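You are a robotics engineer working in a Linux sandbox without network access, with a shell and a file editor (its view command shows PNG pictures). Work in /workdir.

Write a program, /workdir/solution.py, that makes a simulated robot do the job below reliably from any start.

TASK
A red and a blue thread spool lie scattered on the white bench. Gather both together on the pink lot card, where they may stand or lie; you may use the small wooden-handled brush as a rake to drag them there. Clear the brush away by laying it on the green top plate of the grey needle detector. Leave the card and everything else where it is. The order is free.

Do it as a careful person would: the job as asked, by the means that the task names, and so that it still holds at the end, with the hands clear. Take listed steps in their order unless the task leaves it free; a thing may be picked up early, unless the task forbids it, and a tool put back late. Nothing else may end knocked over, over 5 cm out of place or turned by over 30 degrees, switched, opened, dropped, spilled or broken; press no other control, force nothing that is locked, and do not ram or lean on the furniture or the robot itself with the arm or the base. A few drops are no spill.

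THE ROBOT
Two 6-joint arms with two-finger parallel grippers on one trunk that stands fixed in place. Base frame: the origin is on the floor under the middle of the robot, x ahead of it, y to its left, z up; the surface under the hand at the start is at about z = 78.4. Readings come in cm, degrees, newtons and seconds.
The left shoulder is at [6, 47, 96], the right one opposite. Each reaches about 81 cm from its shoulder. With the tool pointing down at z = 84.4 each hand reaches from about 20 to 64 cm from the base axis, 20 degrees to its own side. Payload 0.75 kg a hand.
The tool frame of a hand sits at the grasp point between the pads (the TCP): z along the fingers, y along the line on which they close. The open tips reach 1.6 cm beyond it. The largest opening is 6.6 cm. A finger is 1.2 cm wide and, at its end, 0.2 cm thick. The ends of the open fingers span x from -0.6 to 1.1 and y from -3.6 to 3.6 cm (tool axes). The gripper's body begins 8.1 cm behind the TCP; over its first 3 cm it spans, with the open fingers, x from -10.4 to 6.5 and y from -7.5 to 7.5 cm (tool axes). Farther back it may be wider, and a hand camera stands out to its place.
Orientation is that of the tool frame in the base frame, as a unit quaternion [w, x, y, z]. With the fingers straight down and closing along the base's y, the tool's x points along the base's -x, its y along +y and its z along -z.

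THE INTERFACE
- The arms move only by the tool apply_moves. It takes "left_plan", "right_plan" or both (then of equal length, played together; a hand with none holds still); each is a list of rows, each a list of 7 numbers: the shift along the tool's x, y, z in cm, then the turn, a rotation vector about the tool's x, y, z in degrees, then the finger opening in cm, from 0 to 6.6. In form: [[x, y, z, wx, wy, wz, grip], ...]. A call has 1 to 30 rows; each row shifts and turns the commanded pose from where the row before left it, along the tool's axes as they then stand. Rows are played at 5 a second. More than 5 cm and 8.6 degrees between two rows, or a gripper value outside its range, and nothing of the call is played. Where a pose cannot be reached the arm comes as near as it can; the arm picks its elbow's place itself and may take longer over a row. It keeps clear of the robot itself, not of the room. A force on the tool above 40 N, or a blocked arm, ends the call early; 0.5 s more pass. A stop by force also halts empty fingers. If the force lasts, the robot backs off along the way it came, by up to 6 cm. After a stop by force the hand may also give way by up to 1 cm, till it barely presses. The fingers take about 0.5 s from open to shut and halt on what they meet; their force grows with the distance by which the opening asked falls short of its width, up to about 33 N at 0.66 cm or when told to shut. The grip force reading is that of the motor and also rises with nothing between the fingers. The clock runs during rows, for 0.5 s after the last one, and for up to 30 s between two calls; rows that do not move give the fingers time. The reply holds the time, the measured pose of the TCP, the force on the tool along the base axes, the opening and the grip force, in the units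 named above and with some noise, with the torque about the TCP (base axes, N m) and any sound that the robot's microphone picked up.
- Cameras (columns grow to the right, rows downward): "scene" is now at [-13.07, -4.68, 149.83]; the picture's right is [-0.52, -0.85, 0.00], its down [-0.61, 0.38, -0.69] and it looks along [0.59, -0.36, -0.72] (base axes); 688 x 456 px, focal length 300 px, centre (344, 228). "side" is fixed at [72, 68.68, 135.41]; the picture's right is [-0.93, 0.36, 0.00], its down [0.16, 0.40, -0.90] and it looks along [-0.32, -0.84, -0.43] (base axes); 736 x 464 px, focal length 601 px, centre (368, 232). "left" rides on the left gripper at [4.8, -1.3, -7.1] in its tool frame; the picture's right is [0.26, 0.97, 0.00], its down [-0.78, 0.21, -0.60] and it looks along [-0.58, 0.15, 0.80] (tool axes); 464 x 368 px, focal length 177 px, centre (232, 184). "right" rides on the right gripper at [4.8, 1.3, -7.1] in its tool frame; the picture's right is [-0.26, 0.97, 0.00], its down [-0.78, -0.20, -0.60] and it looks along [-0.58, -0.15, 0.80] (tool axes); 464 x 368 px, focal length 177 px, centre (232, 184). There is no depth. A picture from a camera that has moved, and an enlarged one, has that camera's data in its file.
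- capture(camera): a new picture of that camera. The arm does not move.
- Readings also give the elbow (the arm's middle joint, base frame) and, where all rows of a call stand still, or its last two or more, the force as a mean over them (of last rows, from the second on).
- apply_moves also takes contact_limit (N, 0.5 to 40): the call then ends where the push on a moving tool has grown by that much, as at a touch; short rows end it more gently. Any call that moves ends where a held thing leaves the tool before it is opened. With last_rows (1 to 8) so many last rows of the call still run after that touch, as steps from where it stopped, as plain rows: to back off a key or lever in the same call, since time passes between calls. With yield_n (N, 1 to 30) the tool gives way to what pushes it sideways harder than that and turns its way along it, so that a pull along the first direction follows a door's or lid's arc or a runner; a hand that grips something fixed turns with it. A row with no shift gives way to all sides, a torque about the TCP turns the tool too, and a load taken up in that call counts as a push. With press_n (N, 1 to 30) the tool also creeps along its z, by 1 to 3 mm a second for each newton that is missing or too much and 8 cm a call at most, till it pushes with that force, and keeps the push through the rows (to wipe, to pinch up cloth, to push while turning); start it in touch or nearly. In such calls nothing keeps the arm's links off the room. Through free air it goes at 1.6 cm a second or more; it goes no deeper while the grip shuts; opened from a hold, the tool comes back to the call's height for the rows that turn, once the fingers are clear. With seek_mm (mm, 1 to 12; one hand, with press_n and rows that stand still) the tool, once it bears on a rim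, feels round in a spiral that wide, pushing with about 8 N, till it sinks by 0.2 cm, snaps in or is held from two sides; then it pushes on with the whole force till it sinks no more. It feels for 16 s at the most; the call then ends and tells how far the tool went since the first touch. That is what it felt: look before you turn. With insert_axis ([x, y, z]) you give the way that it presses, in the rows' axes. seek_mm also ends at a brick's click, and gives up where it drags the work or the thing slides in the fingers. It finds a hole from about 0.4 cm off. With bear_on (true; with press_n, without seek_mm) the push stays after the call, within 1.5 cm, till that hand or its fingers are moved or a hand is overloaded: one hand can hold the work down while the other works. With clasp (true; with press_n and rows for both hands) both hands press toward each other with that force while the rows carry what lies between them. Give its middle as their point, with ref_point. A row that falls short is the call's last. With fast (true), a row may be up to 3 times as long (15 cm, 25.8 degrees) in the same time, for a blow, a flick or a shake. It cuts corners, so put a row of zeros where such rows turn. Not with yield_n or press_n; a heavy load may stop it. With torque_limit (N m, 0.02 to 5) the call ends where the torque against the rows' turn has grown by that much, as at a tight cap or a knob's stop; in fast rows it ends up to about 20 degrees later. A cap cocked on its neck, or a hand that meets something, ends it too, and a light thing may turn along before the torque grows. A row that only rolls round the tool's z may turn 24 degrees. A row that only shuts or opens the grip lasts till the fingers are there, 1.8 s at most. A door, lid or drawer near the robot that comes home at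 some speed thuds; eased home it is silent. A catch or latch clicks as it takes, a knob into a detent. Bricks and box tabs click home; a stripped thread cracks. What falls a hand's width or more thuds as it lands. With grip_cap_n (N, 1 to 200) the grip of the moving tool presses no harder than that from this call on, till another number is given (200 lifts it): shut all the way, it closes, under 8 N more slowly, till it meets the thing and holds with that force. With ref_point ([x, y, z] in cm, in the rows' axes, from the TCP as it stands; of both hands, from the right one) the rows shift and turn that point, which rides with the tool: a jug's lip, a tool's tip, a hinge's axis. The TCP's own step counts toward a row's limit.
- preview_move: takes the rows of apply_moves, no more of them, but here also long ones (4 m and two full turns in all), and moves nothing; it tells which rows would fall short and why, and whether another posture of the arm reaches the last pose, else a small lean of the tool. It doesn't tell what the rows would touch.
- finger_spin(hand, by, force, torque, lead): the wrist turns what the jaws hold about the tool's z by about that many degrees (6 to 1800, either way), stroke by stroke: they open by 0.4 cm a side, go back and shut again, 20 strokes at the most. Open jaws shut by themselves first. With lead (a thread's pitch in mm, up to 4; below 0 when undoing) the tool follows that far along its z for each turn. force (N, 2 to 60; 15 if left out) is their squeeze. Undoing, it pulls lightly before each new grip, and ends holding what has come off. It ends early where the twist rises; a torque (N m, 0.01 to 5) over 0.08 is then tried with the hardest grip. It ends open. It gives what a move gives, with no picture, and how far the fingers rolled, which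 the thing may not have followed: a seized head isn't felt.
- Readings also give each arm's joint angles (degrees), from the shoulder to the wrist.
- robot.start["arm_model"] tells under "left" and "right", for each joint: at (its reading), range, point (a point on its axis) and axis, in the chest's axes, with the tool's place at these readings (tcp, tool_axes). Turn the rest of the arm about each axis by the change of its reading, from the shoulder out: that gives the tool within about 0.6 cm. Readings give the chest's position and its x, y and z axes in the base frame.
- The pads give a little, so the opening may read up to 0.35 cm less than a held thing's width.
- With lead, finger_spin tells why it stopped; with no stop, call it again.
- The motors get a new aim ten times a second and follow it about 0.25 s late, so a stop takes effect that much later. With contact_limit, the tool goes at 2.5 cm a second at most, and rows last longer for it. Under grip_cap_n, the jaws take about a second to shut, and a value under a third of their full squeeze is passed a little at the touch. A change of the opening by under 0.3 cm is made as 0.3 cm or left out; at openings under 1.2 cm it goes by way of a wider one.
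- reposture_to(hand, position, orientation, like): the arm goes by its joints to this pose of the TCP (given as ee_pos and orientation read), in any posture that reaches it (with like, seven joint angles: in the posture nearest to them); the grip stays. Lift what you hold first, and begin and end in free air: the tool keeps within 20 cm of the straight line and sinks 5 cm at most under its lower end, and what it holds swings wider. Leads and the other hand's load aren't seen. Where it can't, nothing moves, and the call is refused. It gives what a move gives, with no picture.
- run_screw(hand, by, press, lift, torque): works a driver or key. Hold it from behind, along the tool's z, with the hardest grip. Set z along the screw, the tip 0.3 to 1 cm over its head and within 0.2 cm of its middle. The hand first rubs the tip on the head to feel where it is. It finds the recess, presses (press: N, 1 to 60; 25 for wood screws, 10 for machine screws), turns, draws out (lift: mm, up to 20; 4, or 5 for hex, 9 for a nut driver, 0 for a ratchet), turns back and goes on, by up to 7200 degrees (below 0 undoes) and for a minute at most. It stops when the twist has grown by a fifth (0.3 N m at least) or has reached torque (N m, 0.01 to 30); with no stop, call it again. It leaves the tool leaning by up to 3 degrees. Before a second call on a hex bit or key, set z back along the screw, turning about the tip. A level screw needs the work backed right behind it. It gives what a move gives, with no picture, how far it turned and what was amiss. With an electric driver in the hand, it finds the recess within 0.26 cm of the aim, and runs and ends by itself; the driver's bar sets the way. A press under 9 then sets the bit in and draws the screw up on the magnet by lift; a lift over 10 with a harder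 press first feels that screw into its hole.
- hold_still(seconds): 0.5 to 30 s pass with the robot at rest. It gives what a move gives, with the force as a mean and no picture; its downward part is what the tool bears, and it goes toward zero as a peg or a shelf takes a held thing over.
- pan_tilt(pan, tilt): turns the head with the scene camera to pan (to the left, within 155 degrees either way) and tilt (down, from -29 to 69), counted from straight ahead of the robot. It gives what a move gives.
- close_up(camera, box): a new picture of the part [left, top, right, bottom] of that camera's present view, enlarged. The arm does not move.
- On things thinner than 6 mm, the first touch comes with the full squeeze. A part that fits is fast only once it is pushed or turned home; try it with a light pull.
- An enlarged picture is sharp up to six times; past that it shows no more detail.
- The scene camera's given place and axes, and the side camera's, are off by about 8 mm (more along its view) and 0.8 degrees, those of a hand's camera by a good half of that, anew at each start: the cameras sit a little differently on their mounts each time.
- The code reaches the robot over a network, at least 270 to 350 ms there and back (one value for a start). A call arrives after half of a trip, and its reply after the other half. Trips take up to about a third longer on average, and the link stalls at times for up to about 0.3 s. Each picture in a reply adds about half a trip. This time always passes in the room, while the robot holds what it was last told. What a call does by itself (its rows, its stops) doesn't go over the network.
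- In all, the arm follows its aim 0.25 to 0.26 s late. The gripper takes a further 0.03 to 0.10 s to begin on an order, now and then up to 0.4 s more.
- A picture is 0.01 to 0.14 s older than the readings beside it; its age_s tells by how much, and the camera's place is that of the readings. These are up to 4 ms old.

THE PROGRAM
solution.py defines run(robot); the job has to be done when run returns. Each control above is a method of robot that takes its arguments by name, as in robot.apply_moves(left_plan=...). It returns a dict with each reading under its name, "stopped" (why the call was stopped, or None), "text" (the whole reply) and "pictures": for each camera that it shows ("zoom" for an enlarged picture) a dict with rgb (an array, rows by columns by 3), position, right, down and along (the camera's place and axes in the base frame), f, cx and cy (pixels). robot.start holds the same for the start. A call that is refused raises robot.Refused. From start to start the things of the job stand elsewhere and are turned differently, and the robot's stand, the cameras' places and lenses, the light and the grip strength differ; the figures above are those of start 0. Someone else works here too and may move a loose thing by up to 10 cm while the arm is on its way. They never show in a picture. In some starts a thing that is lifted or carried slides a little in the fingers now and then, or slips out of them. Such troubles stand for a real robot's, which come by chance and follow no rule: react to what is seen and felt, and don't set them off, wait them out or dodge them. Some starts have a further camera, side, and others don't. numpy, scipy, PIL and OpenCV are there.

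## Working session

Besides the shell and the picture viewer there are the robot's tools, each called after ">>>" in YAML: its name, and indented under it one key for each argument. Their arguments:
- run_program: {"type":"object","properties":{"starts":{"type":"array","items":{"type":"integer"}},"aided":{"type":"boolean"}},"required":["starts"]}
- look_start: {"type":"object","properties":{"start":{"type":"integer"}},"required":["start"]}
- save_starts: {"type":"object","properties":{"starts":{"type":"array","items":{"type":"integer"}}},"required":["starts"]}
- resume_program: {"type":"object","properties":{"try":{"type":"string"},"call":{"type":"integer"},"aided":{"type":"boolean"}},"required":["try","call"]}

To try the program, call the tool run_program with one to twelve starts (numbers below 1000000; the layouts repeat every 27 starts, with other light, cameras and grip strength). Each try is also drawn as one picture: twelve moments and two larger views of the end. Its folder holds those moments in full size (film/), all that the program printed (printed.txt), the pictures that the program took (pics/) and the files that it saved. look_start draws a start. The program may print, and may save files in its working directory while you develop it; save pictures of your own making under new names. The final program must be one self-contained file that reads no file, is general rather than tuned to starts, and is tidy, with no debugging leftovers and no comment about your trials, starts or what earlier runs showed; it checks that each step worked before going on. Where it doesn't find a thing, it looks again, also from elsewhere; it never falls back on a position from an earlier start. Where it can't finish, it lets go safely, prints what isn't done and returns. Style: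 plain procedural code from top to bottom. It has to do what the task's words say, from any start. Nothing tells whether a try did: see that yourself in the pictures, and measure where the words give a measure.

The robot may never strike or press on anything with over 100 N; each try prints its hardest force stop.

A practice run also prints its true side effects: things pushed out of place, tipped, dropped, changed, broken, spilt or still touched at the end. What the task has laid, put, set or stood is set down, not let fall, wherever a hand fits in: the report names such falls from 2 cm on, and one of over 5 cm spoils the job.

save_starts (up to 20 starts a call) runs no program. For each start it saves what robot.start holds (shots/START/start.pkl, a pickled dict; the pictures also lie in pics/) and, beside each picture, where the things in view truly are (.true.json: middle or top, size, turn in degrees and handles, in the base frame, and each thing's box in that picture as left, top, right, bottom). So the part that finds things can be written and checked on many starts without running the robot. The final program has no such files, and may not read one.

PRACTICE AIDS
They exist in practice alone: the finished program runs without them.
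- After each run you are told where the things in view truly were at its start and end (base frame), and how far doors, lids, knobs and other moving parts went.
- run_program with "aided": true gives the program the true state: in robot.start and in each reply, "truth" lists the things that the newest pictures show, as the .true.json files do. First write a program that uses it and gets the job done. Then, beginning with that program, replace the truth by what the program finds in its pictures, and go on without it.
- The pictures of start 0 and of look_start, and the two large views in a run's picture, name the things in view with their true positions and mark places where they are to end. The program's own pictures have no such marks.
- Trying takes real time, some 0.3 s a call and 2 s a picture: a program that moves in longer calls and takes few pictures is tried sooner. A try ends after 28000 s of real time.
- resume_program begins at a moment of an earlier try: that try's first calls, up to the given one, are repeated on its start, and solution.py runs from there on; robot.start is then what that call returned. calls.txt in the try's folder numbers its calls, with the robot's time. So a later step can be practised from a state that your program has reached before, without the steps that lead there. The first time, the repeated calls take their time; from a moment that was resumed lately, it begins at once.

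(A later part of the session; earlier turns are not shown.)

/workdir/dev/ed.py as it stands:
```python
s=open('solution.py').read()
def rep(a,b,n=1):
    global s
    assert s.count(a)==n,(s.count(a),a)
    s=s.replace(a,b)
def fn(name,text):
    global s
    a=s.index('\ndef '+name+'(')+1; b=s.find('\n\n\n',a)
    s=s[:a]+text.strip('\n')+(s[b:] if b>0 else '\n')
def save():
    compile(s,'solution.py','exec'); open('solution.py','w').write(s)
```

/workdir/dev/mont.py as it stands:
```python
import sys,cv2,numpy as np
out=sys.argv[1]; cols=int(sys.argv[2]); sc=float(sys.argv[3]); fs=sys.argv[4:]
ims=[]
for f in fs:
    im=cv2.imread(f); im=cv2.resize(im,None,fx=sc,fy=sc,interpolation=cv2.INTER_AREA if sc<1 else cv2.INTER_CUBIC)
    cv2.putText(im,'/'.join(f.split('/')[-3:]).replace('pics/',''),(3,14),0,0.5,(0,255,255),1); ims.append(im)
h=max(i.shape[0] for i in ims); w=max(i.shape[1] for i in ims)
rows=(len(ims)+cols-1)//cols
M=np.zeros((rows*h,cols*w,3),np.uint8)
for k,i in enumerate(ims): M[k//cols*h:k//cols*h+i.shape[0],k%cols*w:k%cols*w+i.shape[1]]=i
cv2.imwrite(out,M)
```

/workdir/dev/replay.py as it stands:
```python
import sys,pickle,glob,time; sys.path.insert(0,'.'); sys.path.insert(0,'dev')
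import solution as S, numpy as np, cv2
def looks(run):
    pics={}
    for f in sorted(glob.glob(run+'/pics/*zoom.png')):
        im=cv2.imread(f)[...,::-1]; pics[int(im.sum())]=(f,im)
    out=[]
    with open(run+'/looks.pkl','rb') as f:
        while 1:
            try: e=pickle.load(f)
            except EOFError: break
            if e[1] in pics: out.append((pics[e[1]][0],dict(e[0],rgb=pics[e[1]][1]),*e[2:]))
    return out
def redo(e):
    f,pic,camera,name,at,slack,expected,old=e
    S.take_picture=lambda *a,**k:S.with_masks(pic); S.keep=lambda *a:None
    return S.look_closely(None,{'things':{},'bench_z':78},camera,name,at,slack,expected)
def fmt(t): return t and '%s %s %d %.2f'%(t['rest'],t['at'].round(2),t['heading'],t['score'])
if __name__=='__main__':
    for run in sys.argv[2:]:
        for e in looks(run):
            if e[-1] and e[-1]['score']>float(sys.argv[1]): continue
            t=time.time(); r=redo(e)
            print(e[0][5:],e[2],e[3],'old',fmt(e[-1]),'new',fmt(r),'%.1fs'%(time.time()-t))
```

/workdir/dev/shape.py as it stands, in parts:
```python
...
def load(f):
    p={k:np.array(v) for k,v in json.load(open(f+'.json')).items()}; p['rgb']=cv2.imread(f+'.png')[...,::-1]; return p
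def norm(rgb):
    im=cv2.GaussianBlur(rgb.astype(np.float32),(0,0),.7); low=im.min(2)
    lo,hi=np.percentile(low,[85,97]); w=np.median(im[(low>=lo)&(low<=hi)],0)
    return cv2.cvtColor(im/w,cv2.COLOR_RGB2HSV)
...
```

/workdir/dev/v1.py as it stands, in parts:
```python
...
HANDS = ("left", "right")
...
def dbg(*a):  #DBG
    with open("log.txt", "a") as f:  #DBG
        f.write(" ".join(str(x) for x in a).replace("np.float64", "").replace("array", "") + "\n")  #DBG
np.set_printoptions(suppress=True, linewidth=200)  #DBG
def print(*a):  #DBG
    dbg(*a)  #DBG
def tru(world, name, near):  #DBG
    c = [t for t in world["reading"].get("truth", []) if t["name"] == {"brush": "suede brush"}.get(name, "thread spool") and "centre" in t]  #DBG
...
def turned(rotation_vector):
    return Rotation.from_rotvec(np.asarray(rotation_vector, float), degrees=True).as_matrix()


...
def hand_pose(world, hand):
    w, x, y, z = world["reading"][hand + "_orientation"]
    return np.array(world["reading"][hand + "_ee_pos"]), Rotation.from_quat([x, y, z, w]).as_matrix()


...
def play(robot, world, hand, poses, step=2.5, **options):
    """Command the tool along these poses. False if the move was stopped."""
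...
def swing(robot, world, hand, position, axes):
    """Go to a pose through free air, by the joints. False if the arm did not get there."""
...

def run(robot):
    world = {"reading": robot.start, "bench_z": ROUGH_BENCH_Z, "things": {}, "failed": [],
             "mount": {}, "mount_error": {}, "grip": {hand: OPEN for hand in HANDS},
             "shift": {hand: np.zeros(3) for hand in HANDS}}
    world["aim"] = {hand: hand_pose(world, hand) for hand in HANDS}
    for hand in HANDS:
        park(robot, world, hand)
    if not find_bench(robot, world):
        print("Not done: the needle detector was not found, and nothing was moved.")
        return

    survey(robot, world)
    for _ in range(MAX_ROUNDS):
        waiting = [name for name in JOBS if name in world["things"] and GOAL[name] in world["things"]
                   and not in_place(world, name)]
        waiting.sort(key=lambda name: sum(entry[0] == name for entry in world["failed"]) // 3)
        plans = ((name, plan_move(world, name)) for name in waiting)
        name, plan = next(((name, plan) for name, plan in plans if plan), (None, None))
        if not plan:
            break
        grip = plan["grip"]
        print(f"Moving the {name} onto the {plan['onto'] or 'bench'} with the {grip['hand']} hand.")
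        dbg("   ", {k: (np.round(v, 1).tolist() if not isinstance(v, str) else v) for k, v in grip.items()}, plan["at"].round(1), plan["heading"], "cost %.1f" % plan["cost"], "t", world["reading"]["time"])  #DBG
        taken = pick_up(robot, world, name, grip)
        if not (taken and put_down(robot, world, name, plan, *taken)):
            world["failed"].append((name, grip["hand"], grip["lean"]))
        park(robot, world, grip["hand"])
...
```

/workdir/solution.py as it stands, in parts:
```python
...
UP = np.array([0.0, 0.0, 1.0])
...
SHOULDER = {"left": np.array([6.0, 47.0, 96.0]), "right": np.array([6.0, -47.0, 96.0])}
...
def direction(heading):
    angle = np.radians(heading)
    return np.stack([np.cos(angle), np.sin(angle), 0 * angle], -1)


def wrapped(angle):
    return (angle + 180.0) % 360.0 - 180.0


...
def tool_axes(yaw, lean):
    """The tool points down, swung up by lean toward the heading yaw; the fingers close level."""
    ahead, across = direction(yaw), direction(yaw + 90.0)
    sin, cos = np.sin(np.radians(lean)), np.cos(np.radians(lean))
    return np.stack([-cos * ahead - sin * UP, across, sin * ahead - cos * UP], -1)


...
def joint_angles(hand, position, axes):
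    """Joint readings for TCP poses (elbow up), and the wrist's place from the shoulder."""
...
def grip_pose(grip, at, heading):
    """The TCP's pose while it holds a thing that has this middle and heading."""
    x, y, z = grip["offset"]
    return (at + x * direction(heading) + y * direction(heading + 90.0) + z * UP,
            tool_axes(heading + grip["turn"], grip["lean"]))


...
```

View /workdir/runs/009_start1/film.png

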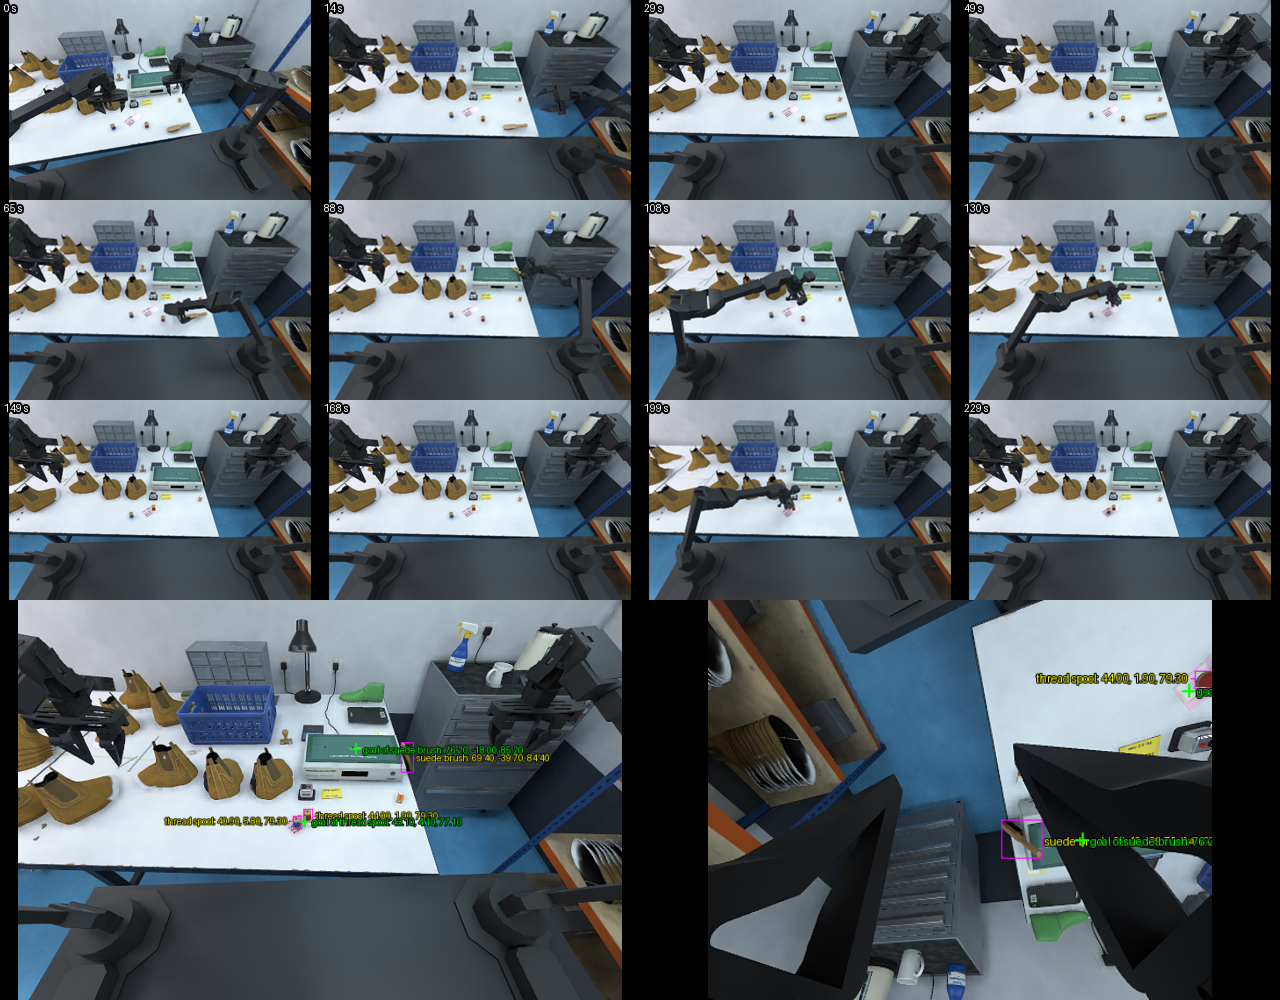

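```bash
cd /workdir && grep -v "  seen" runs/009_start1/log.txt | sed -n '3,42p' | cut -c1-180; python3 - <<'E'
import pickle
d=pickle.load(open('shots/1/start.pkl','rb'))
for j in d['arm_model']['right']['joints'] if 'joints' in d['arm_model']['right'] else d['arm_model']['right'].items(): print(j)
E
```

```text
Moving the brush onto the plate with the right hand.
    {'hand': 'right', 'lean': 40, 'turn': 0, 'width': 2.8, 'offset': [-2.8, 0.0, 0.8], 'cost': 1.3, 'release': 5.4, 'skew': 0.0} [ 75.1 -28.6  87.4] 30.0 cost 4.8 t 4.8
    look ('upright', ([ 28.5 , -25.  ,  78.41]), 94, (1.0)) tcp [ 28.57 -33.25  87.95]
    look ('upright', ([ 36.88, -27.82,  78.96]), 102, (0.93)) tcp [ 29.13 -32.36  84.58]
The brush is not where it was seen.
Moving the brush onto the plate with the right hand.
    {'hand': 'right', 'lean': 45, 'turn': 180, 'width': 3.2, 'offset': [2.6, 0.0, 0.8], 'cost': 0.9, 'release': 5.8, 'skew': 0.0} [ 75.2 -26.6  87.4] -140.0 cost 3.9 t 28.5
    look None tcp [ 34.1  -17.02  87.23]
The brush is not where it was seen.
Moving the brush onto the plate with the right hand.
    {'hand': 'right', 'lean': 50, 'turn': 180, 'width': 3.2, 'offset': [2.6, 0.0, 0.8], 'cost': 2.2, 'release': 5.8, 'skew': 0.0} [ 75.3 -24.6  87.4] -140.0 cost 4.7 t 48.5
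    look ('upright', ([ 35.92, -27.74,  77.76]), 103, (0.95)) tcp [ 33.9  -16.46  86.72]
    look ('upright', ([ 35.95, -27.86,  77.85]), 103, (1.0)) tcp [ 33.68 -20.08  81.83]
    look ('upright', ([ 35.84, -27.86,  78.01]), 103, (1.0)) tcp [ 34.67 -21.98  81.39]
    off [-0.15  0.03 -0.15]
    gap 3.1 shift [-0.14 -1.34 -1.28] [ 54.  42.   0.  96. -35.  82. 150.]
    path z [ 2.  2.  2.  2.  4.  4.  4.  5.  8.  8.  8.  8. 10. 10. 10. 10. 12.]
    carried [-7.16  1.53 -1.72] 3.1 [ 17.  23.   0. 107. -52.   4.  54.]
    sheet (([0.51, 0.03, 0.34]), 4, (0.97))
     low 2.2 [ -1.57 -12.27   0.6 ] 17.1 3.08
     low 1.8 [ -1.51 -12.31   0.58] 19.5 3.08
     low 1.4 [ -1.41 -12.41   0.54] 21.9 3.08
     low 1.0 [ -1.34 -12.45   0.48] 22.6 3.08
Moving the red spool onto the card with the left hand.
    {'hand': 'left', 'lean': 10, 'turn': 0, 'width': 2.5, 'offset': [0.0, 0.0, 0.6], 'cost': 0.2, 'release': 5.1, 'skew': -237.1} [43.8  3.4 80. ] -50.0 cost 0.2 t 101.0
    look ('upright', ([33.17, -4.9 , 79.24]), 177, (0.95)) tcp [32.96 -2.11 90.85]
    look ('upright', ([33.62, -4.5 , 79.2 ]), 177, (0.95)) tcp [32.45 -3.56 85.78]
    look ('upright', ([33.83, -4.43, 79.22]), 177, (0.95)) tcp [33.06 -4.11 84.  ]
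    look ('upright', ([34.12, -4.35, 79.27]), 177, (0.96)) tcp [33.67 -3.99 81.52]
    off [ 0.06  0.01 -0.01]
    gap 1.91 shift [ 0.4  -0.88 -0.76] [61. 51.  0. 60.  0. 59.  1.]
    path z [2. 2. 2. 2. 2. 2. 2. 4.]
    carried [-0.72  0.67 -2.14] 1.93 [50. 50.  0. 57.  0. 66. -1.]
    sheet (([-0.4 , -0.33,  0.33]), 2, (1.0))
     low 3.1 [ 0.56 -0.61  2.67] 4.8 1.93
     low 2.2 [-0.    0.05  1.44] 0.6 1.93
     low 1.8 [-0.1   0.    1.23] 4.0 1.93
     low 1.4 [-0.15  0.08  0.64] 2.8 1.93
     low 1.0 [-0.12  0.03  0.34] 4.1 1.93
     low 0.6 [-0.06 -0.04  0.12] 5.6 1.93
('at', [39.76, 3.95, 0.0, 89.03, -0.03, 87.76, 39.69])
('range', [[-175.0, 175.0], [-104.0, 70.0], [0.0, 0.0], [2.0, 178.0], [-175.0, 175.0], [-105.0, 126.0], [-175.0, 175.0]])
('point', [[6.0, -47.0, -4.8], [6.0, -47.0, 0.0], [6.0, -47.0, 0.0], [12.16, -41.88, 29.52], [27.51, -29.1, 28.48], [35.19, -22.72, 27.96], [35.09, -22.81, 17.48]])
('axis', [[0.0, 0.0, 1.0], [-0.6396, 0.7687, 0.0], [0.0, 0.0, 0.0], [-0.6396, 0.7687, 0.0], [0.7677, 0.6387, -0.052], [-0.6396, 0.7687, -0.0006], [-0.0096, -0.0087, -0.9999]])
('slides', [False, False, False, False, False, False, False])
('tcp', [35.0, -22.89, 7.99])
('tool_axes', [[-1.0, -0.0003, 0.0088], [-0.0004, 1.0, -0.0087], [-0.0088, -0.0087, -0.9999]])
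```

```bash
cd /workdir && cat > /tmp/p.py <<'E'
import sys; sys.path.insert(0,'.')
from solution import *
np.set_printoptions(precision=1)
grip={'hand':'right','lean':50,'turn':180,'offset':np.array([2.6,0,.8])}
sh=np.array([-.14,-1.34,-1.28])
a=grip_pose(grip,np.array([35.84,-27.86,78.01]),103.)[0]; b=grip_pose(grip,np.array([75.3,-24.6,87.4])+sh,-140.)[0]
e=b+4*UP-9*direction(40.)
z=np.array([2.5,2.5,2.5,2.5,3.5,3.5,3.5,5,7.5,7.5,7.5,8,10.5,10.5,10.5,10.5,12.1])+a[2]+1.5
share=np.linspace(0,1,17); line=a+np.outer(share,e-a); line[:,2]=z
out=np.degrees(np.arctan2(*(line-SHOULDER['right']).T[1::-1]))
y=out+np.interp(share,(0,1),(wrapped(283-out[0]),wrapped(40-out[-1])))
line=np.vstack([line,np.linspace(e,b+4*UP,5)[1:]+1.5*UP]); y=np.r_[y,[40]*4]
print(np.c_[line,y,joint_angles('right',line,tool_axes(y,50))[0]])
E
python3 /tmp/p.py; sed -n 48,66p runs/009_start1/calls.txt | tr '\n' ';'
```

```text
48 59.9 s close_up;49 62.8 s apply_moves;50 63.1 s close_up;51 65.2 s apply_moves;52 65.6 s close_up;53 68.3 s apply_moves;54 75.6 s apply_moves;55 81.2 s apply_moves;56 81.6 s close_up;57 82.8 s apply_moves;58 88.4 s apply_moves;59 89.5 s apply_moves;60 90.6 s apply_moves;61 91.8 s apply_moves;62 92.8 s apply_moves;63 94.8 s apply_moves;64 97.5 s apply_moves;65 98.7 s reposture_to;66 101.0 s reposture_to;
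```

```bash
cd /workdir && cat log.txt; rm log.txt; python3 - <<'E'
import sys; sys.path.insert(0,'dev')
from ed import *
rep('''def print(*a):  #DBG
    dbg(*a)  #DBG
''','''if __name__ == "solution": dbg = print  #DBG
else: print = dbg  #DBG
''')
save()
E
cp solution.py dev/cur.py
cat > solution.py <<'E'
E
python3 - <<'E'
s=open('dev/cur.py').read()
s=s[:s.index('def run(robot)')]+'''
def run(robot):
    import builtins
    world={"reading":robot.start,"grip":{"right":0.0}}
    world["aim"] = {hand: hand_pose(world, hand) for hand in HANDS}
    grip={'hand':'right','lean':50,'turn':180,'offset':np.array([2.6,0,.8])}
    sh=np.array([-.14,-1.34,-1.28])
    a=grip_pose(grip,np.array([35.84,-27.86,78.01]),103.)[0]; b=grip_pose(grip,np.array([75.3,-24.6,87.4])+sh,-140.)[0]
    e=b+4*UP-9*direction(40.)
    z=np.array([2.5,2.5,2.5,2.5,3.5,3.5,3.5,5,7.5,7.5,7.5,8,10.5,10.5,10.5,10.5,12.1])+a[2]+1.5
    share=np.linspace(0,1,17); line=a+np.outer(share,e-a); line[:,2]=z
    out=np.degrees(np.arctan2(*(line-SHOULDER['right']).T[1::-1]))
    y=out+np.interp(share,(0,1),(wrapped(283-out[0]),wrapped(40-out[-1])))
    P=list(zip(line,tool_axes(y,50)))
    for p in [P[:7]]+[[p] for p in P[7:]]:
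        play(robot,world,"right",p); r=world["reading"]
        builtins.print(r["time"],(hand_pose(world,"right")[0]-p[-1][0]).round(1),np.round(r["right_joint angles"]),joint_angles("right",*p[-1])[0].round(), r["text"].split("time")[0][:200])
    builtins.print(r["text"])
'''
open('solution.py','w').write(s)
E
```

```text
[[ 35.3 -25.3  82.8 -77.   54.8  37.3   0.   96.  -34.9  86.  147.1]
 [ 37.2 -25.8  82.8 -70.6  53.7  36.4   0.   97.8 -39.7  82.  143.3]
 [ 39.1 -26.3  82.8 -64.   52.5  35.4   0.   99.8 -44.6  77.5 139.8]
 [ 41.1 -26.8  82.8 -57.2  50.9  34.3   0.  102.1 -49.8  72.5 136.7]
 [ 43.  -27.3  83.8 -50.4  49.1  31.8   0.  104.6 -54.7  67.8 132.6]
 [ 44.9 -27.8  83.8 -43.3  46.8  30.6   0.  107.  -60.4  61.8 130. ]
 [ 46.9 -28.4  83.8 -36.2  44.1  29.4   0.  109.3 -66.5  55.4 127.8]
 [ 48.8 -28.9  85.3 -29.   41.   26.3   0.  111.1 -71.4  49.4 123.1]
 [ 50.8 -29.4  87.8 -21.6  37.3  22.1   0.  112.  -74.1  43.  115.6]
 [ 52.7 -29.9  87.8 -14.2  33.2  21.7   0.  112.7 -80.3  34.9 113.2]
 [ 54.6 -30.4  87.8  -6.6  28.8  21.8   0.  112.5 -87.   26.4 111.2]
 [ 56.6 -30.9  88.3   1.   24.2  21.9   0.  111.1 -91.8  17.6 107.4]
 [ 58.5 -31.4  90.8   8.6  19.6  20.3   0.  107.6 -72.6   8.8  79.5]
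 [ 60.5 -31.9  90.8  16.4  15.2  22.6   0.  103.7  14.    3.8 -14.7]
 [ 62.4 -32.4  90.8  24.2  11.1  25.7   0.   98.4  56.5  12.  -64.4]
 [ 64.3 -32.9  90.8  32.1   7.5  29.7   0.   91.3  58.9  21.8 -73.4]
 [ 66.3 -33.4  92.4  40.    4.4  33.2   0.   81.5  54.1  33.4 -73.7]
 [ 68.  -32.   92.4  40.    5.9  36.7   0.   75.3  50.1  34.  -68.3]
 [ 69.7 -30.5  92.4  40.    7.3  40.5   0.   68.3  45.9  35.2 -62.6]
 [ 71.4 -29.1  92.4  40.    8.6  44.7   0.   60.4  41.6  37.  -56.8]
 [ 73.2 -27.6  92.4  40.    9.8  49.8   0.   50.8  37.1  39.7 -50.7]]
```

>>> resume_program:
  try: "009_start1"
  call: 53

```text
start 1: the program ran to its end; ended at 84 s after 11 calls; force stops 0; side effects: suede brush is still touched; picture: runs/010_start1/film.png
truly, at the start (base frame, cm): thread spool middle [38.0, 17.5, 79.2], turned 59.0 degrees; lot card top [42.9, 4.3, 77.1], turned -55.0 degrees; thread spool middle [34.2, -4.4, 79.2], turned 88.0 degrees; suede brush middle [27.8, -25.1, 78.5], turned 94.0 degrees; detector plate top [76.2, -18.0, 85.2], turned -94.0 degrees; lot card middle [42.9, 4.3, 77.1], turned -52.0 degrees; eraser middle [53.3, -35.1, 77.6], turned -24.0 degrees; detector power key middle [62.5, -33.1, 82.0], slid to -0.0 (shut 0.0, open 0.2); detector test card middle [56.5, -7.7, 77.3], turned -88.0 degrees; count key middle [56.1, 3.1, 82.2], slid to -0.0 (shut 0.0, open 0.5); zero key middle [56.0, 1.1, 82.2], slid to -0.0 (shut 0.0, open 0.5); tally counter middle [56.1, 2.3, 79.5], turned -94.0 degrees; single boot upper from beside the counter middle [63.2, 17.5, 83.7]
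truly, at the end (base frame, cm): thread spool middle [38.0, 17.5, 79.2], turned 59.0 degrees; lot card top [42.9, 4.3, 77.1], turned -55.0 degrees; thread spool middle [34.2, -4.4, 79.2], turned 88.0 degrees; suede brush middle [62.3, -30.8, 89.7], turned -167.0 degrees; detector plate top [76.2, -18.0, 85.2], turned -94.0 degrees; detector power key middle [62.5, -33.1, 82.0], slid to -0.0 (shut 0.0, open 0.2); eraser middle [53.3, -35.1, 77.6], turned -24.0 degrees; needle detector middle [75.4, -17.9, 81.2], turned -94.0 degrees; detector test card middle [56.5, -7.7, 77.3], turned -88.0 degrees; zero key middle [56.0, 1.1, 82.2], slid to -0.0 (shut 0.0, open 0.5); count key middle [56.1, 3.1, 82.2], slid to -0.0 (shut 0.0, open 0.5); tally counter middle [56.1, 2.3, 79.5], turned -94.0 degrees; lot card middle [94.3, -36.1, 77.1], turned -10.0 degrees; lot card middle [42.9, 4.3, 77.1], turned -52.0 degrees
truly, parts that move: detector power key slides from 0 (shut) to 2 (open) mm: -0 at the start, -0 to -0 on the way, -0 at the end; count key slides from 0 (shut) to 5 (open) mm: -0 at the start, -0 to -0 on the way, -0 at the end; zero key slides from 0 (shut) to 5 (open) mm: -0 at the start, -0 to -0 on the way, -0 at the end
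71.2 [-0.2 -0.1 -0.1] [ 44.  29.   0. 110. -66.  55. 128.] [ 44.  29.   0. 109. -67.  55. 128.] 
72.5 [-0.2 -0.1 -0.2] [ 41.  26.   0. 111. -71.  50. 123.] [ 41.  26.   0. 111. -71.  49. 123.] 
73.8 [-0.2  0.  -0.4] [ 38.  22.   0. 112. -74.  43. 116.] [ 37.  22.   0. 112. -74.  43. 116.] 
75.0 [-0.2 -0.1 -0.4] [ 33.  22.   0. 113. -80.  35. 114.] [ 33.  22.   0. 113. -80.  35. 113.] 
76.3 [-0.4 -0.1 -0.4] [ 29.  22.   0. 113. -86.  26. 111.] [ 29.  22.   0. 113. -87.  26. 111.] 
77.5 [-0.5 -0.2 -0.6] [ 24.  22.   0. 112. -92.  17. 108.] [ 24.  22.   0. 111. -92.  18. 107.] 
78.7 [-0.6 -0.1 -1.3] [ 20.  21.   0. 109. -72.   8.  80.] [ 20.  20.   0. 108. -73.   9.  79.] 
80.0 [-1.2  0.1  0.1] [ 17.  21.   0. 106. -41.   4.  44.] [ 15.  23.   0. 104.  14.   4. -15.] 
81.4 [-3.   0.6  0.2] [ 16.  21.   0. 106. -31.   3.  33.] [ 11.  26.   0.  98.  56.  12. -64.] 
82.5 [-4.8  1.1  0.4] [ 16.  21.   0. 106. -23.   3.  25.] [  8.  30.   0.  91.  59.  22. -73.] 
83.6 [-6.6  1.6 -1. ] [ 16.  21.   0. 105.  -9.   3.  10.] [  4.  33.   0.  82.  54.  33. -74.] 
time: 83.6
left_ee_pos: [30.59, 42.78, 117.44]
left_orientation: [-0.01, 0.0, 1.0, 0.001]
left_wrist_force: [10.5, -3.6, 8.0]
left_torque: [-0.15, -0.36, -0.03]
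left_finger_gap: 6.6
left_grasp_force: 0.1
left_joint angles: [9.6, -16.0, 0.0, 84.7, 0.2, 112.6, 9.7]
left_elbow: [3.5, 47.4, 126.48]
right_ee_pos: [59.72, -31.78, 91.39]
right_orientation: [0.422, -0.112, 0.898, 0.06]
right_wrist_force: [-11.8, -3.5, -2.1]
right_torque: [0.09, -0.34, 0.09]
right_finger_gap: 3.08
right_grasp_force: 32.2
right_joint angles: [16.0, 20.9, 0.0, 105.4, -8.7, 3.4, 10.1]
right_elbow: [21.62, -42.51, 121.9]
right hand out of reach, approached as far as the arm can: row 1 (row 1: the arm can't take that pose from this posture; short by 1.0 cm and 3.0 degrees)
right joints allow a turn about the tool's z of: [190.0, -190.0]
chest position: [-0.0, -0.0, 96.0]
chest axes: [[1.0, 0.0, 0.0], [0.0, 1.0, 0.0], [0.0, 0.0, 1.0]]
head pan, tilt: [-1.5, 47.9]
```

```bash
cd /workdir && cp solution.py /tmp/probe.py && cp dev/cur.py solution.py && python3 - <<'E'
import sys; sys.path.insert(0,'dev')
from ed import *
fn('play','''
def steps_between(start, end, step):
    """Evenly spaced poses after one pose up to another, each within one row of the last."""
    turn = Rotation.from_matrix(start[1].T @ end[1]).as_rotvec(degrees=True)
    count = 1 + int(max(np.linalg.norm(end[0] - start[0]) / step, np.linalg.norm(turn) / 7))
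    return [(start[0] + share * (end[0] - start[0]), start[1] @ turned(share * turn))
            for share in np.arange(1, count + 1) / count]


def play_rows(robot, world, hand, track):
    """Play one row for each pose. False if the arm was stopped or cannot take the last pose."""
    for first in range(0, len(track), 12):
        rows = []
        for position, axes in track[first:first + 12]:
            aim, aim_axes = world["aim"][hand]
            turn = Rotation.from_matrix(aim_axes.T @ axes).as_rotvec(degrees=True)
            rows.append([float(v) for v in (*(aim_axes.T @ (position - aim)), *turn, world["grip"][hand])])
            world["aim"][hand] = position, axes
        world["reading"] = robot.apply_moves(**{hand + "_plan": rows})
        if world["reading"]["stopped"]:
            dbg("    stop:", world["reading"]["stopped"], world["reading"][hand + "_wrist_force"], hand_pose(world, hand)[0])  #DBG
            world["aim"][hand] = hand_pose(world, hand)
            return False
        if "out of reach" in world["reading"]["text"]:
            dbg("    stop: short", [l for l in world["reading"]["text"].split("\\n") if "out of reach" in l], np.round(world["reading"][hand + "_joint angles"]))  #DBG
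            world["aim"][hand] = hand_pose(world, hand)
            if not swing(robot, world, hand, position, axes):
                return False
    return True


def play(robot, world, hand, poses, step=2.5):
    """Command the tool along these poses: by rows, but by the joints where the wrist is nearly straight."""
    last, track = world["aim"][hand], []
    for pose in poses:
        for next_pose in steps_between(last, pose, step):
            before, after = joint_angles(hand, *last)[0], joint_angles(hand, *next_pose)[0]
            last = next_pose
            if np.abs(after - before).max() < np.clip(after[5], 1.0, 14.0):
                track.append(next_pose)
            elif play_rows(robot, world, hand, track) and swing(robot, world, hand, *next_pose):
                dbg("    swung", after.round())  #DBG
                track = []
            else:
                return False
    return play_rows(robot, world, hand, track)
''')
save()
import ed
open('dev/cur.py','w').write(ed.s)
p=open('/tmp/probe.py').read()
p=p[p.index('def run(robot)'):].replace('    builtins.print(r["text"])\n','')
open('solution.py','w').write(ed.s[:ed.s.index('def run(robot)')]+p)
E
```

```text
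(no output)
```

>>> resume_program:
  try: "009_start1"
  call: 53

```text
start 1: the program ran to its end; ended at 89 s after 14 calls; force stops 0; side effects: suede brush is still touched; picture: runs/011_start1/film.png
truly, at the start (base frame, cm): thread spool middle [38.0, 17.5, 79.2], turned 59.0 degrees; lot card top [42.9, 4.3, 77.1], turned -55.0 degrees; thread spool middle [34.2, -4.4, 79.2], turned 88.0 degrees; suede brush middle [27.8, -25.1, 78.5], turned 94.0 degrees; detector plate top [76.2, -18.0, 85.2], turned -94.0 degrees; lot card middle [42.9, 4.3, 77.1], turned -52.0 degrees; eraser middle [53.3, -35.1, 77.6], turned -24.0 degrees; detector power key middle [62.5, -33.1, 82.0], slid to -0.0 (shut 0.0, open 0.2); detector test card middle [56.5, -7.7, 77.3], turned -88.0 degrees; count key middle [56.1, 3.1, 82.2], slid to -0.0 (shut 0.0, open 0.5); zero key middle [56.0, 1.1, 82.2], slid to -0.0 (shut 0.0, open 0.5); tally counter middle [56.1, 2.3, 79.5], turned -94.0 degrees; single boot upper from beside the counter middle [63.2, 17.5, 83.7]
truly, at the end (base frame, cm): thread spool middle [38.0, 17.5, 79.2], turned 59.0 degrees; lot card top [42.9, 4.3, 77.1], turned -55.0 degrees; thread spool middle [34.2, -4.4, 79.2], turned 88.0 degrees; suede brush middle [67.5, -30.7, 89.8], turned -140.0 degrees; detector plate top [76.2, -18.0, 85.2], turned -94.0 degrees; eraser middle [53.3, -35.1, 77.6], turned -24.0 degrees; needle detector middle [75.4, -17.9, 81.2], turned -94.0 degrees; detector test card middle [56.5, -7.7, 77.3], turned -88.0 degrees; lot card middle [94.3, -36.1, 77.1], turned -10.0 degrees; zero key middle [56.0, 1.1, 82.2], slid to -0.0 (shut 0.0, open 0.5); count key middle [56.1, 3.1, 82.2],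 slid to -0.0 (shut 0.0, open 0.5); tally counter middle [56.1, 2.3, 79.5], turned -94.0 degrees
truly, parts that move: detector power key slides from 0 (shut) to 2 (open) mm: -0 at the start, -0 to -0 on the way, -0 at the end; count key slides from 0 (shut) to 5 (open) mm: -0 at the start, -0 to -0 on the way, -0 at the end; zero key slides from 0 (shut) to 5 (open) mm: -0 at the start, -0 to -0 on the way, -0 at the end
71.2 [-0.2 -0.1 -0.1] [ 44.  29.   0. 110. -66.  55. 128.] [ 44.  29.   0. 109. -67.  55. 128.] 
72.5 [-0.2 -0.1 -0.2] [ 41.  26.   0. 111. -71.  50. 123.] [ 41.  26.   0. 111. -71.  49. 123.] 
73.8 [-0.2  0.  -0.4] [ 38.  22.   0. 112. -74.  43. 116.] [ 37.  22.   0. 112. -74.  43. 116.] 
75.0 [-0.2 -0.1 -0.4] [ 33.  22.   0. 113. -80.  35. 114.] [ 33.  22.   0. 113. -80.  35. 113.] 
76.3 [-0.4 -0.1 -0.4] [ 29.  22.   0. 113. -86.  26. 111.] [ 29.  22.   0. 113. -87.  26. 111.] 
77.5 [-0.5 -0.2 -0.6] [ 24.  22.   0. 112. -92.  17. 108.] [ 24.  22.   0. 111. -92.  18. 107.] 
79.9 [-0.6 -0.2 -1.7] [ 20.  22.   0. 108. -70.   9.  77.] [ 20.  20.   0. 108. -73.   9.  79.] 
83.7 [-0.6  0.  -0.9] [ 16.  23.   0. 104.   6.   4.  -7.] [ 15.  23.   0. 104.  14.   4. -15.] 
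86.5 [-0.5  0.  -0.9] [ 11.  26.   0.  99.  56.  12. -64.] [ 11.  26.   0.  98.  56.  12. -64.] 
87.8 [-0.5  0.1 -0.9] [  8.  30.   0.  92.  59.  21. -73.] [  8.  30.   0.  91.  59.  22. -73.] 
89.0 [-0.5  0.1 -1. ] [  5.  34.   0.  82.  54.  33. -74.] [  4.  33.   0.  82.  54.  33. -74.]
```

```bash
cd /workdir && cp dev/cur.py solution.py && python3 dev/replay.py 0.8 runs/009_start{1,2,4,5,6,7} | grep -v "start1.*scene brush" | tee /tmp/r.txt; python3 dev/mont.py /tmp/m.png 5 0.7 $(grep -v " scene " /tmp/r.txt | cut -d' ' -f1 | sed 's/^/runs\//')
```

```text
009_start1/pics/038_zoom.png right brush old None new None 2.6s
009_start1/pics/133_zoom.png left blue spool old None new None 0.0s
009_start2/pics/051_zoom.png right plate old None new None 0.0s
009_start2/pics/074_zoom.png scene brush old None new None 0.0s
009_start2/pics/138_zoom.png left card old upright [51.07  4.73 78.15] 130 0.62 new upright [51.07  4.73 78.15] 130 0.62 0.0s
009_start2/pics/157_zoom.png scene brush old None new None 0.0s
009_start4/pics/022_zoom.png left brush old None new None 0.0s
009_start4/pics/083_zoom.png left red spool old None new None 0.0s
009_start4/pics/177_zoom.png scene red spool old upright [34.22 53.06 80.79] 45 0.70 new upright [34.22 53.06 80.79] 45 0.70 0.3s
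009_start5/pics/023_zoom.png right brush old None new None 0.0s
009_start5/pics/051_zoom.png right plate old upright [ 76.35 -18.89  86.45] 85 0.77 new upright [ 76.35 -18.89  86.45] 85 0.77 0.0s
009_start5/pics/154_zoom.png scene brush old None new None 4.1s
009_start7/pics/031_zoom.png right plate old None new None 0.0s
009_start7/pics/061_zoom.png right red spool old None new None 0.0s
```

View /tmp/m.png

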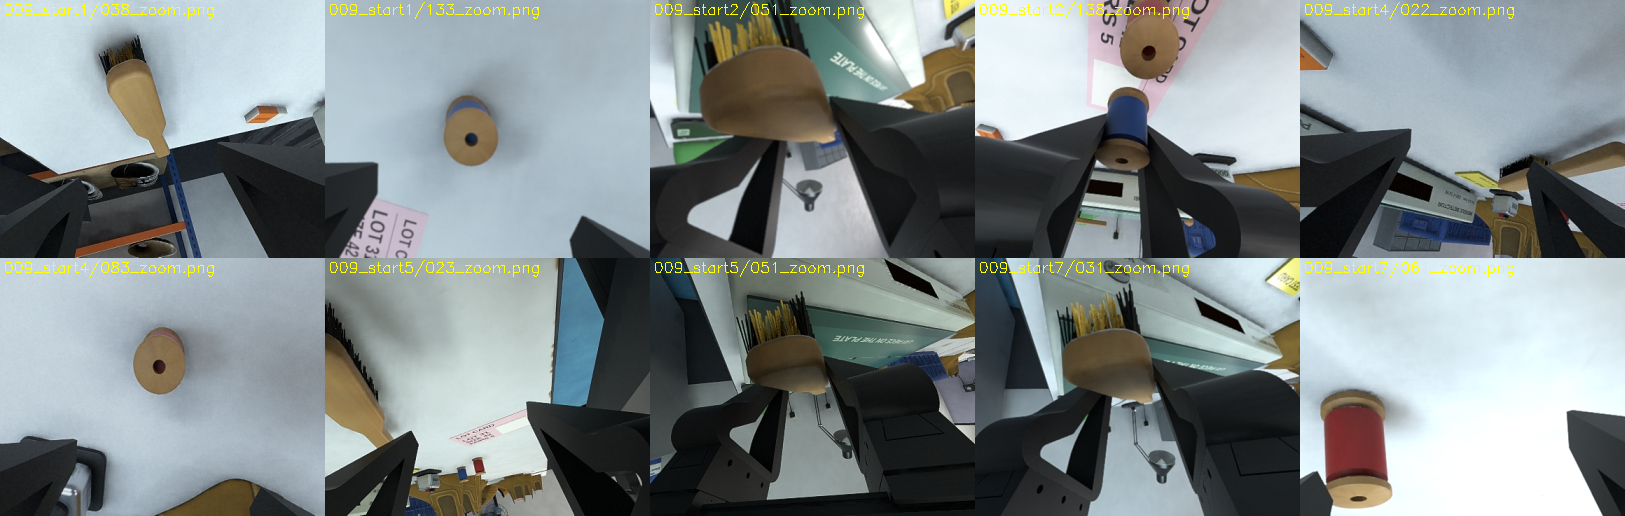

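```bash
cd /workdir && cat > dev/show.py <<'E'
import sys; sys.path.insert(0,'dev')
from replay import *
outs=[]
for f in sys.argv[1:]:
    run='runs/'+f.split('/')[0]
    e=[e for e in looks(run) if e[0].endswith('/'+f.split('/')[-1]+'_zoom.png')][0]
    im=e[1]['rgb'][...,::-1].copy(); o1,o2=S.silhouette,S.fit_pose
    def sil(*a):
        r,ed=o1(*a); im[r]=im[r]*0.6+np.array([0,100,0]); 
        for p in ed: cv2.circle(im,tuple(map(int,p)),1,(0,0,255),-1)
        print('  edges',len(ed)); return r,ed
    def fit(*a):
        r=o2(*a); print('   ',fmt(dict(a[-1],score=0)),'->',fmt(r)); return r
    S.silhouette,S.fit_pose=sil,fit
    print(f,e[2],e[3],e[4].round(1)); r=redo(e); print(' =>',fmt(r))
    S.silhouette,S.fit_pose=o1,o2
    outs.append(cv2.resize(im,(560,420)))
cv2.imwrite('/tmp/m.png',np.hstack(outs))
E
python3 dev/show.py 009_start1/038 009_start4/177 009_start5/154 | awk '/^   /{n++; if(n>5) next} !/^   /{n=0} 1'
```

```text
009_start1/038 right brush [ 36.  -26.5  79.3]
  edges 160
    upright [ 35.99 -26.51  79.28] 101 0.00 -> upright [ 34.86 -25.53  80.7 ] 96 0.36
    upright [ 33.08 -30.45  79.28] 49 0.00 -> upright [ 30.82 -25.58  80.66] 50 0.20
    upright [ 33.08 -30.45  79.28] 229 0.00 -> upright [ 31.03 -25.25  81.22] -127 0.18
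    upright [ 34.81 -28.39  79.28] 49 0.00 -> upright [ 30.95 -25.17  80.83] 51 0.21
    upright [ 34.81 -28.39  79.28] 229 0.00 -> upright [ 32.76 -23.81  80.74] -128 0.10
 => None
009_start4/177 scene red spool [34.3 53.3 80.4]
  edges 160
    upright [34.38 53.12 80.44] 45 0.00 -> upright [34.22 53.06 80.79] 45 0.70
    lying [34.9  53.64 79.69] 45 0.00 -> lying [34.5  53.34 80.44] 45 0.56
    lying [34.9  53.64 79.69] 90 0.00 -> lying [34.47 53.3  80.48] 45 0.57
    lying [34.9  53.64 79.69] 135 0.00 -> lying [35.77 53.92 79.95] 135 0.15
    lying [34.9  53.64 79.69] 180 0.00 -> lying [34.48 53.31 80.47] -134 0.58
 => upright [34.22 53.06 80.79] 45 0.70
009_start5/154 scene brush [ 31.  -14.7  80.1]
  edges 160
    upright [ 30.35 -14.51  80.07] 168 0.00 -> upright [ 30.64 -14.56  79.88] 168 0.23
    upright [ 30.35 -14.51  80.07] 348 0.00 -> upright [ 30.29 -14.52  79.6 ] -15 0.21
    upright [ 36.69 -15.75  80.07] 168 0.00 -> upright [ 37.4  -16.45  79.54] 164 0.23
    upright [ 36.69 -15.75  80.07] 348 0.00 -> upright [ 36.72 -12.72  80.38] 15 0.11
    upright [ 24.02 -13.28  80.07] 168 0.00 -> upright [ 23.3  -15.15  80.66] -172 0.12
  edges 160
    upright [ 36.91 -15.38  80.07] 138 0.00 -> upright [ 37.06 -15.61  79.98] 143 0.15
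    upright [ 36.91 -15.38  80.07] 318 0.00 -> upright [ 37.02 -15.25  79.79] -32 0.13
    upright [ 41.75 -19.64  80.07] 138 0.00 -> upright [ 39.21 -21.54  79.86] 112 0.12
    upright [ 41.75 -19.64  80.07] 318 0.00 -> upright [ 40.19 -21.25  80.26] -61 0.14
    upright [ 32.07 -11.12  80.07] 138 0.00 -> upright [ 32.1 -10.2  80.6] 130 0.09
 => None
```

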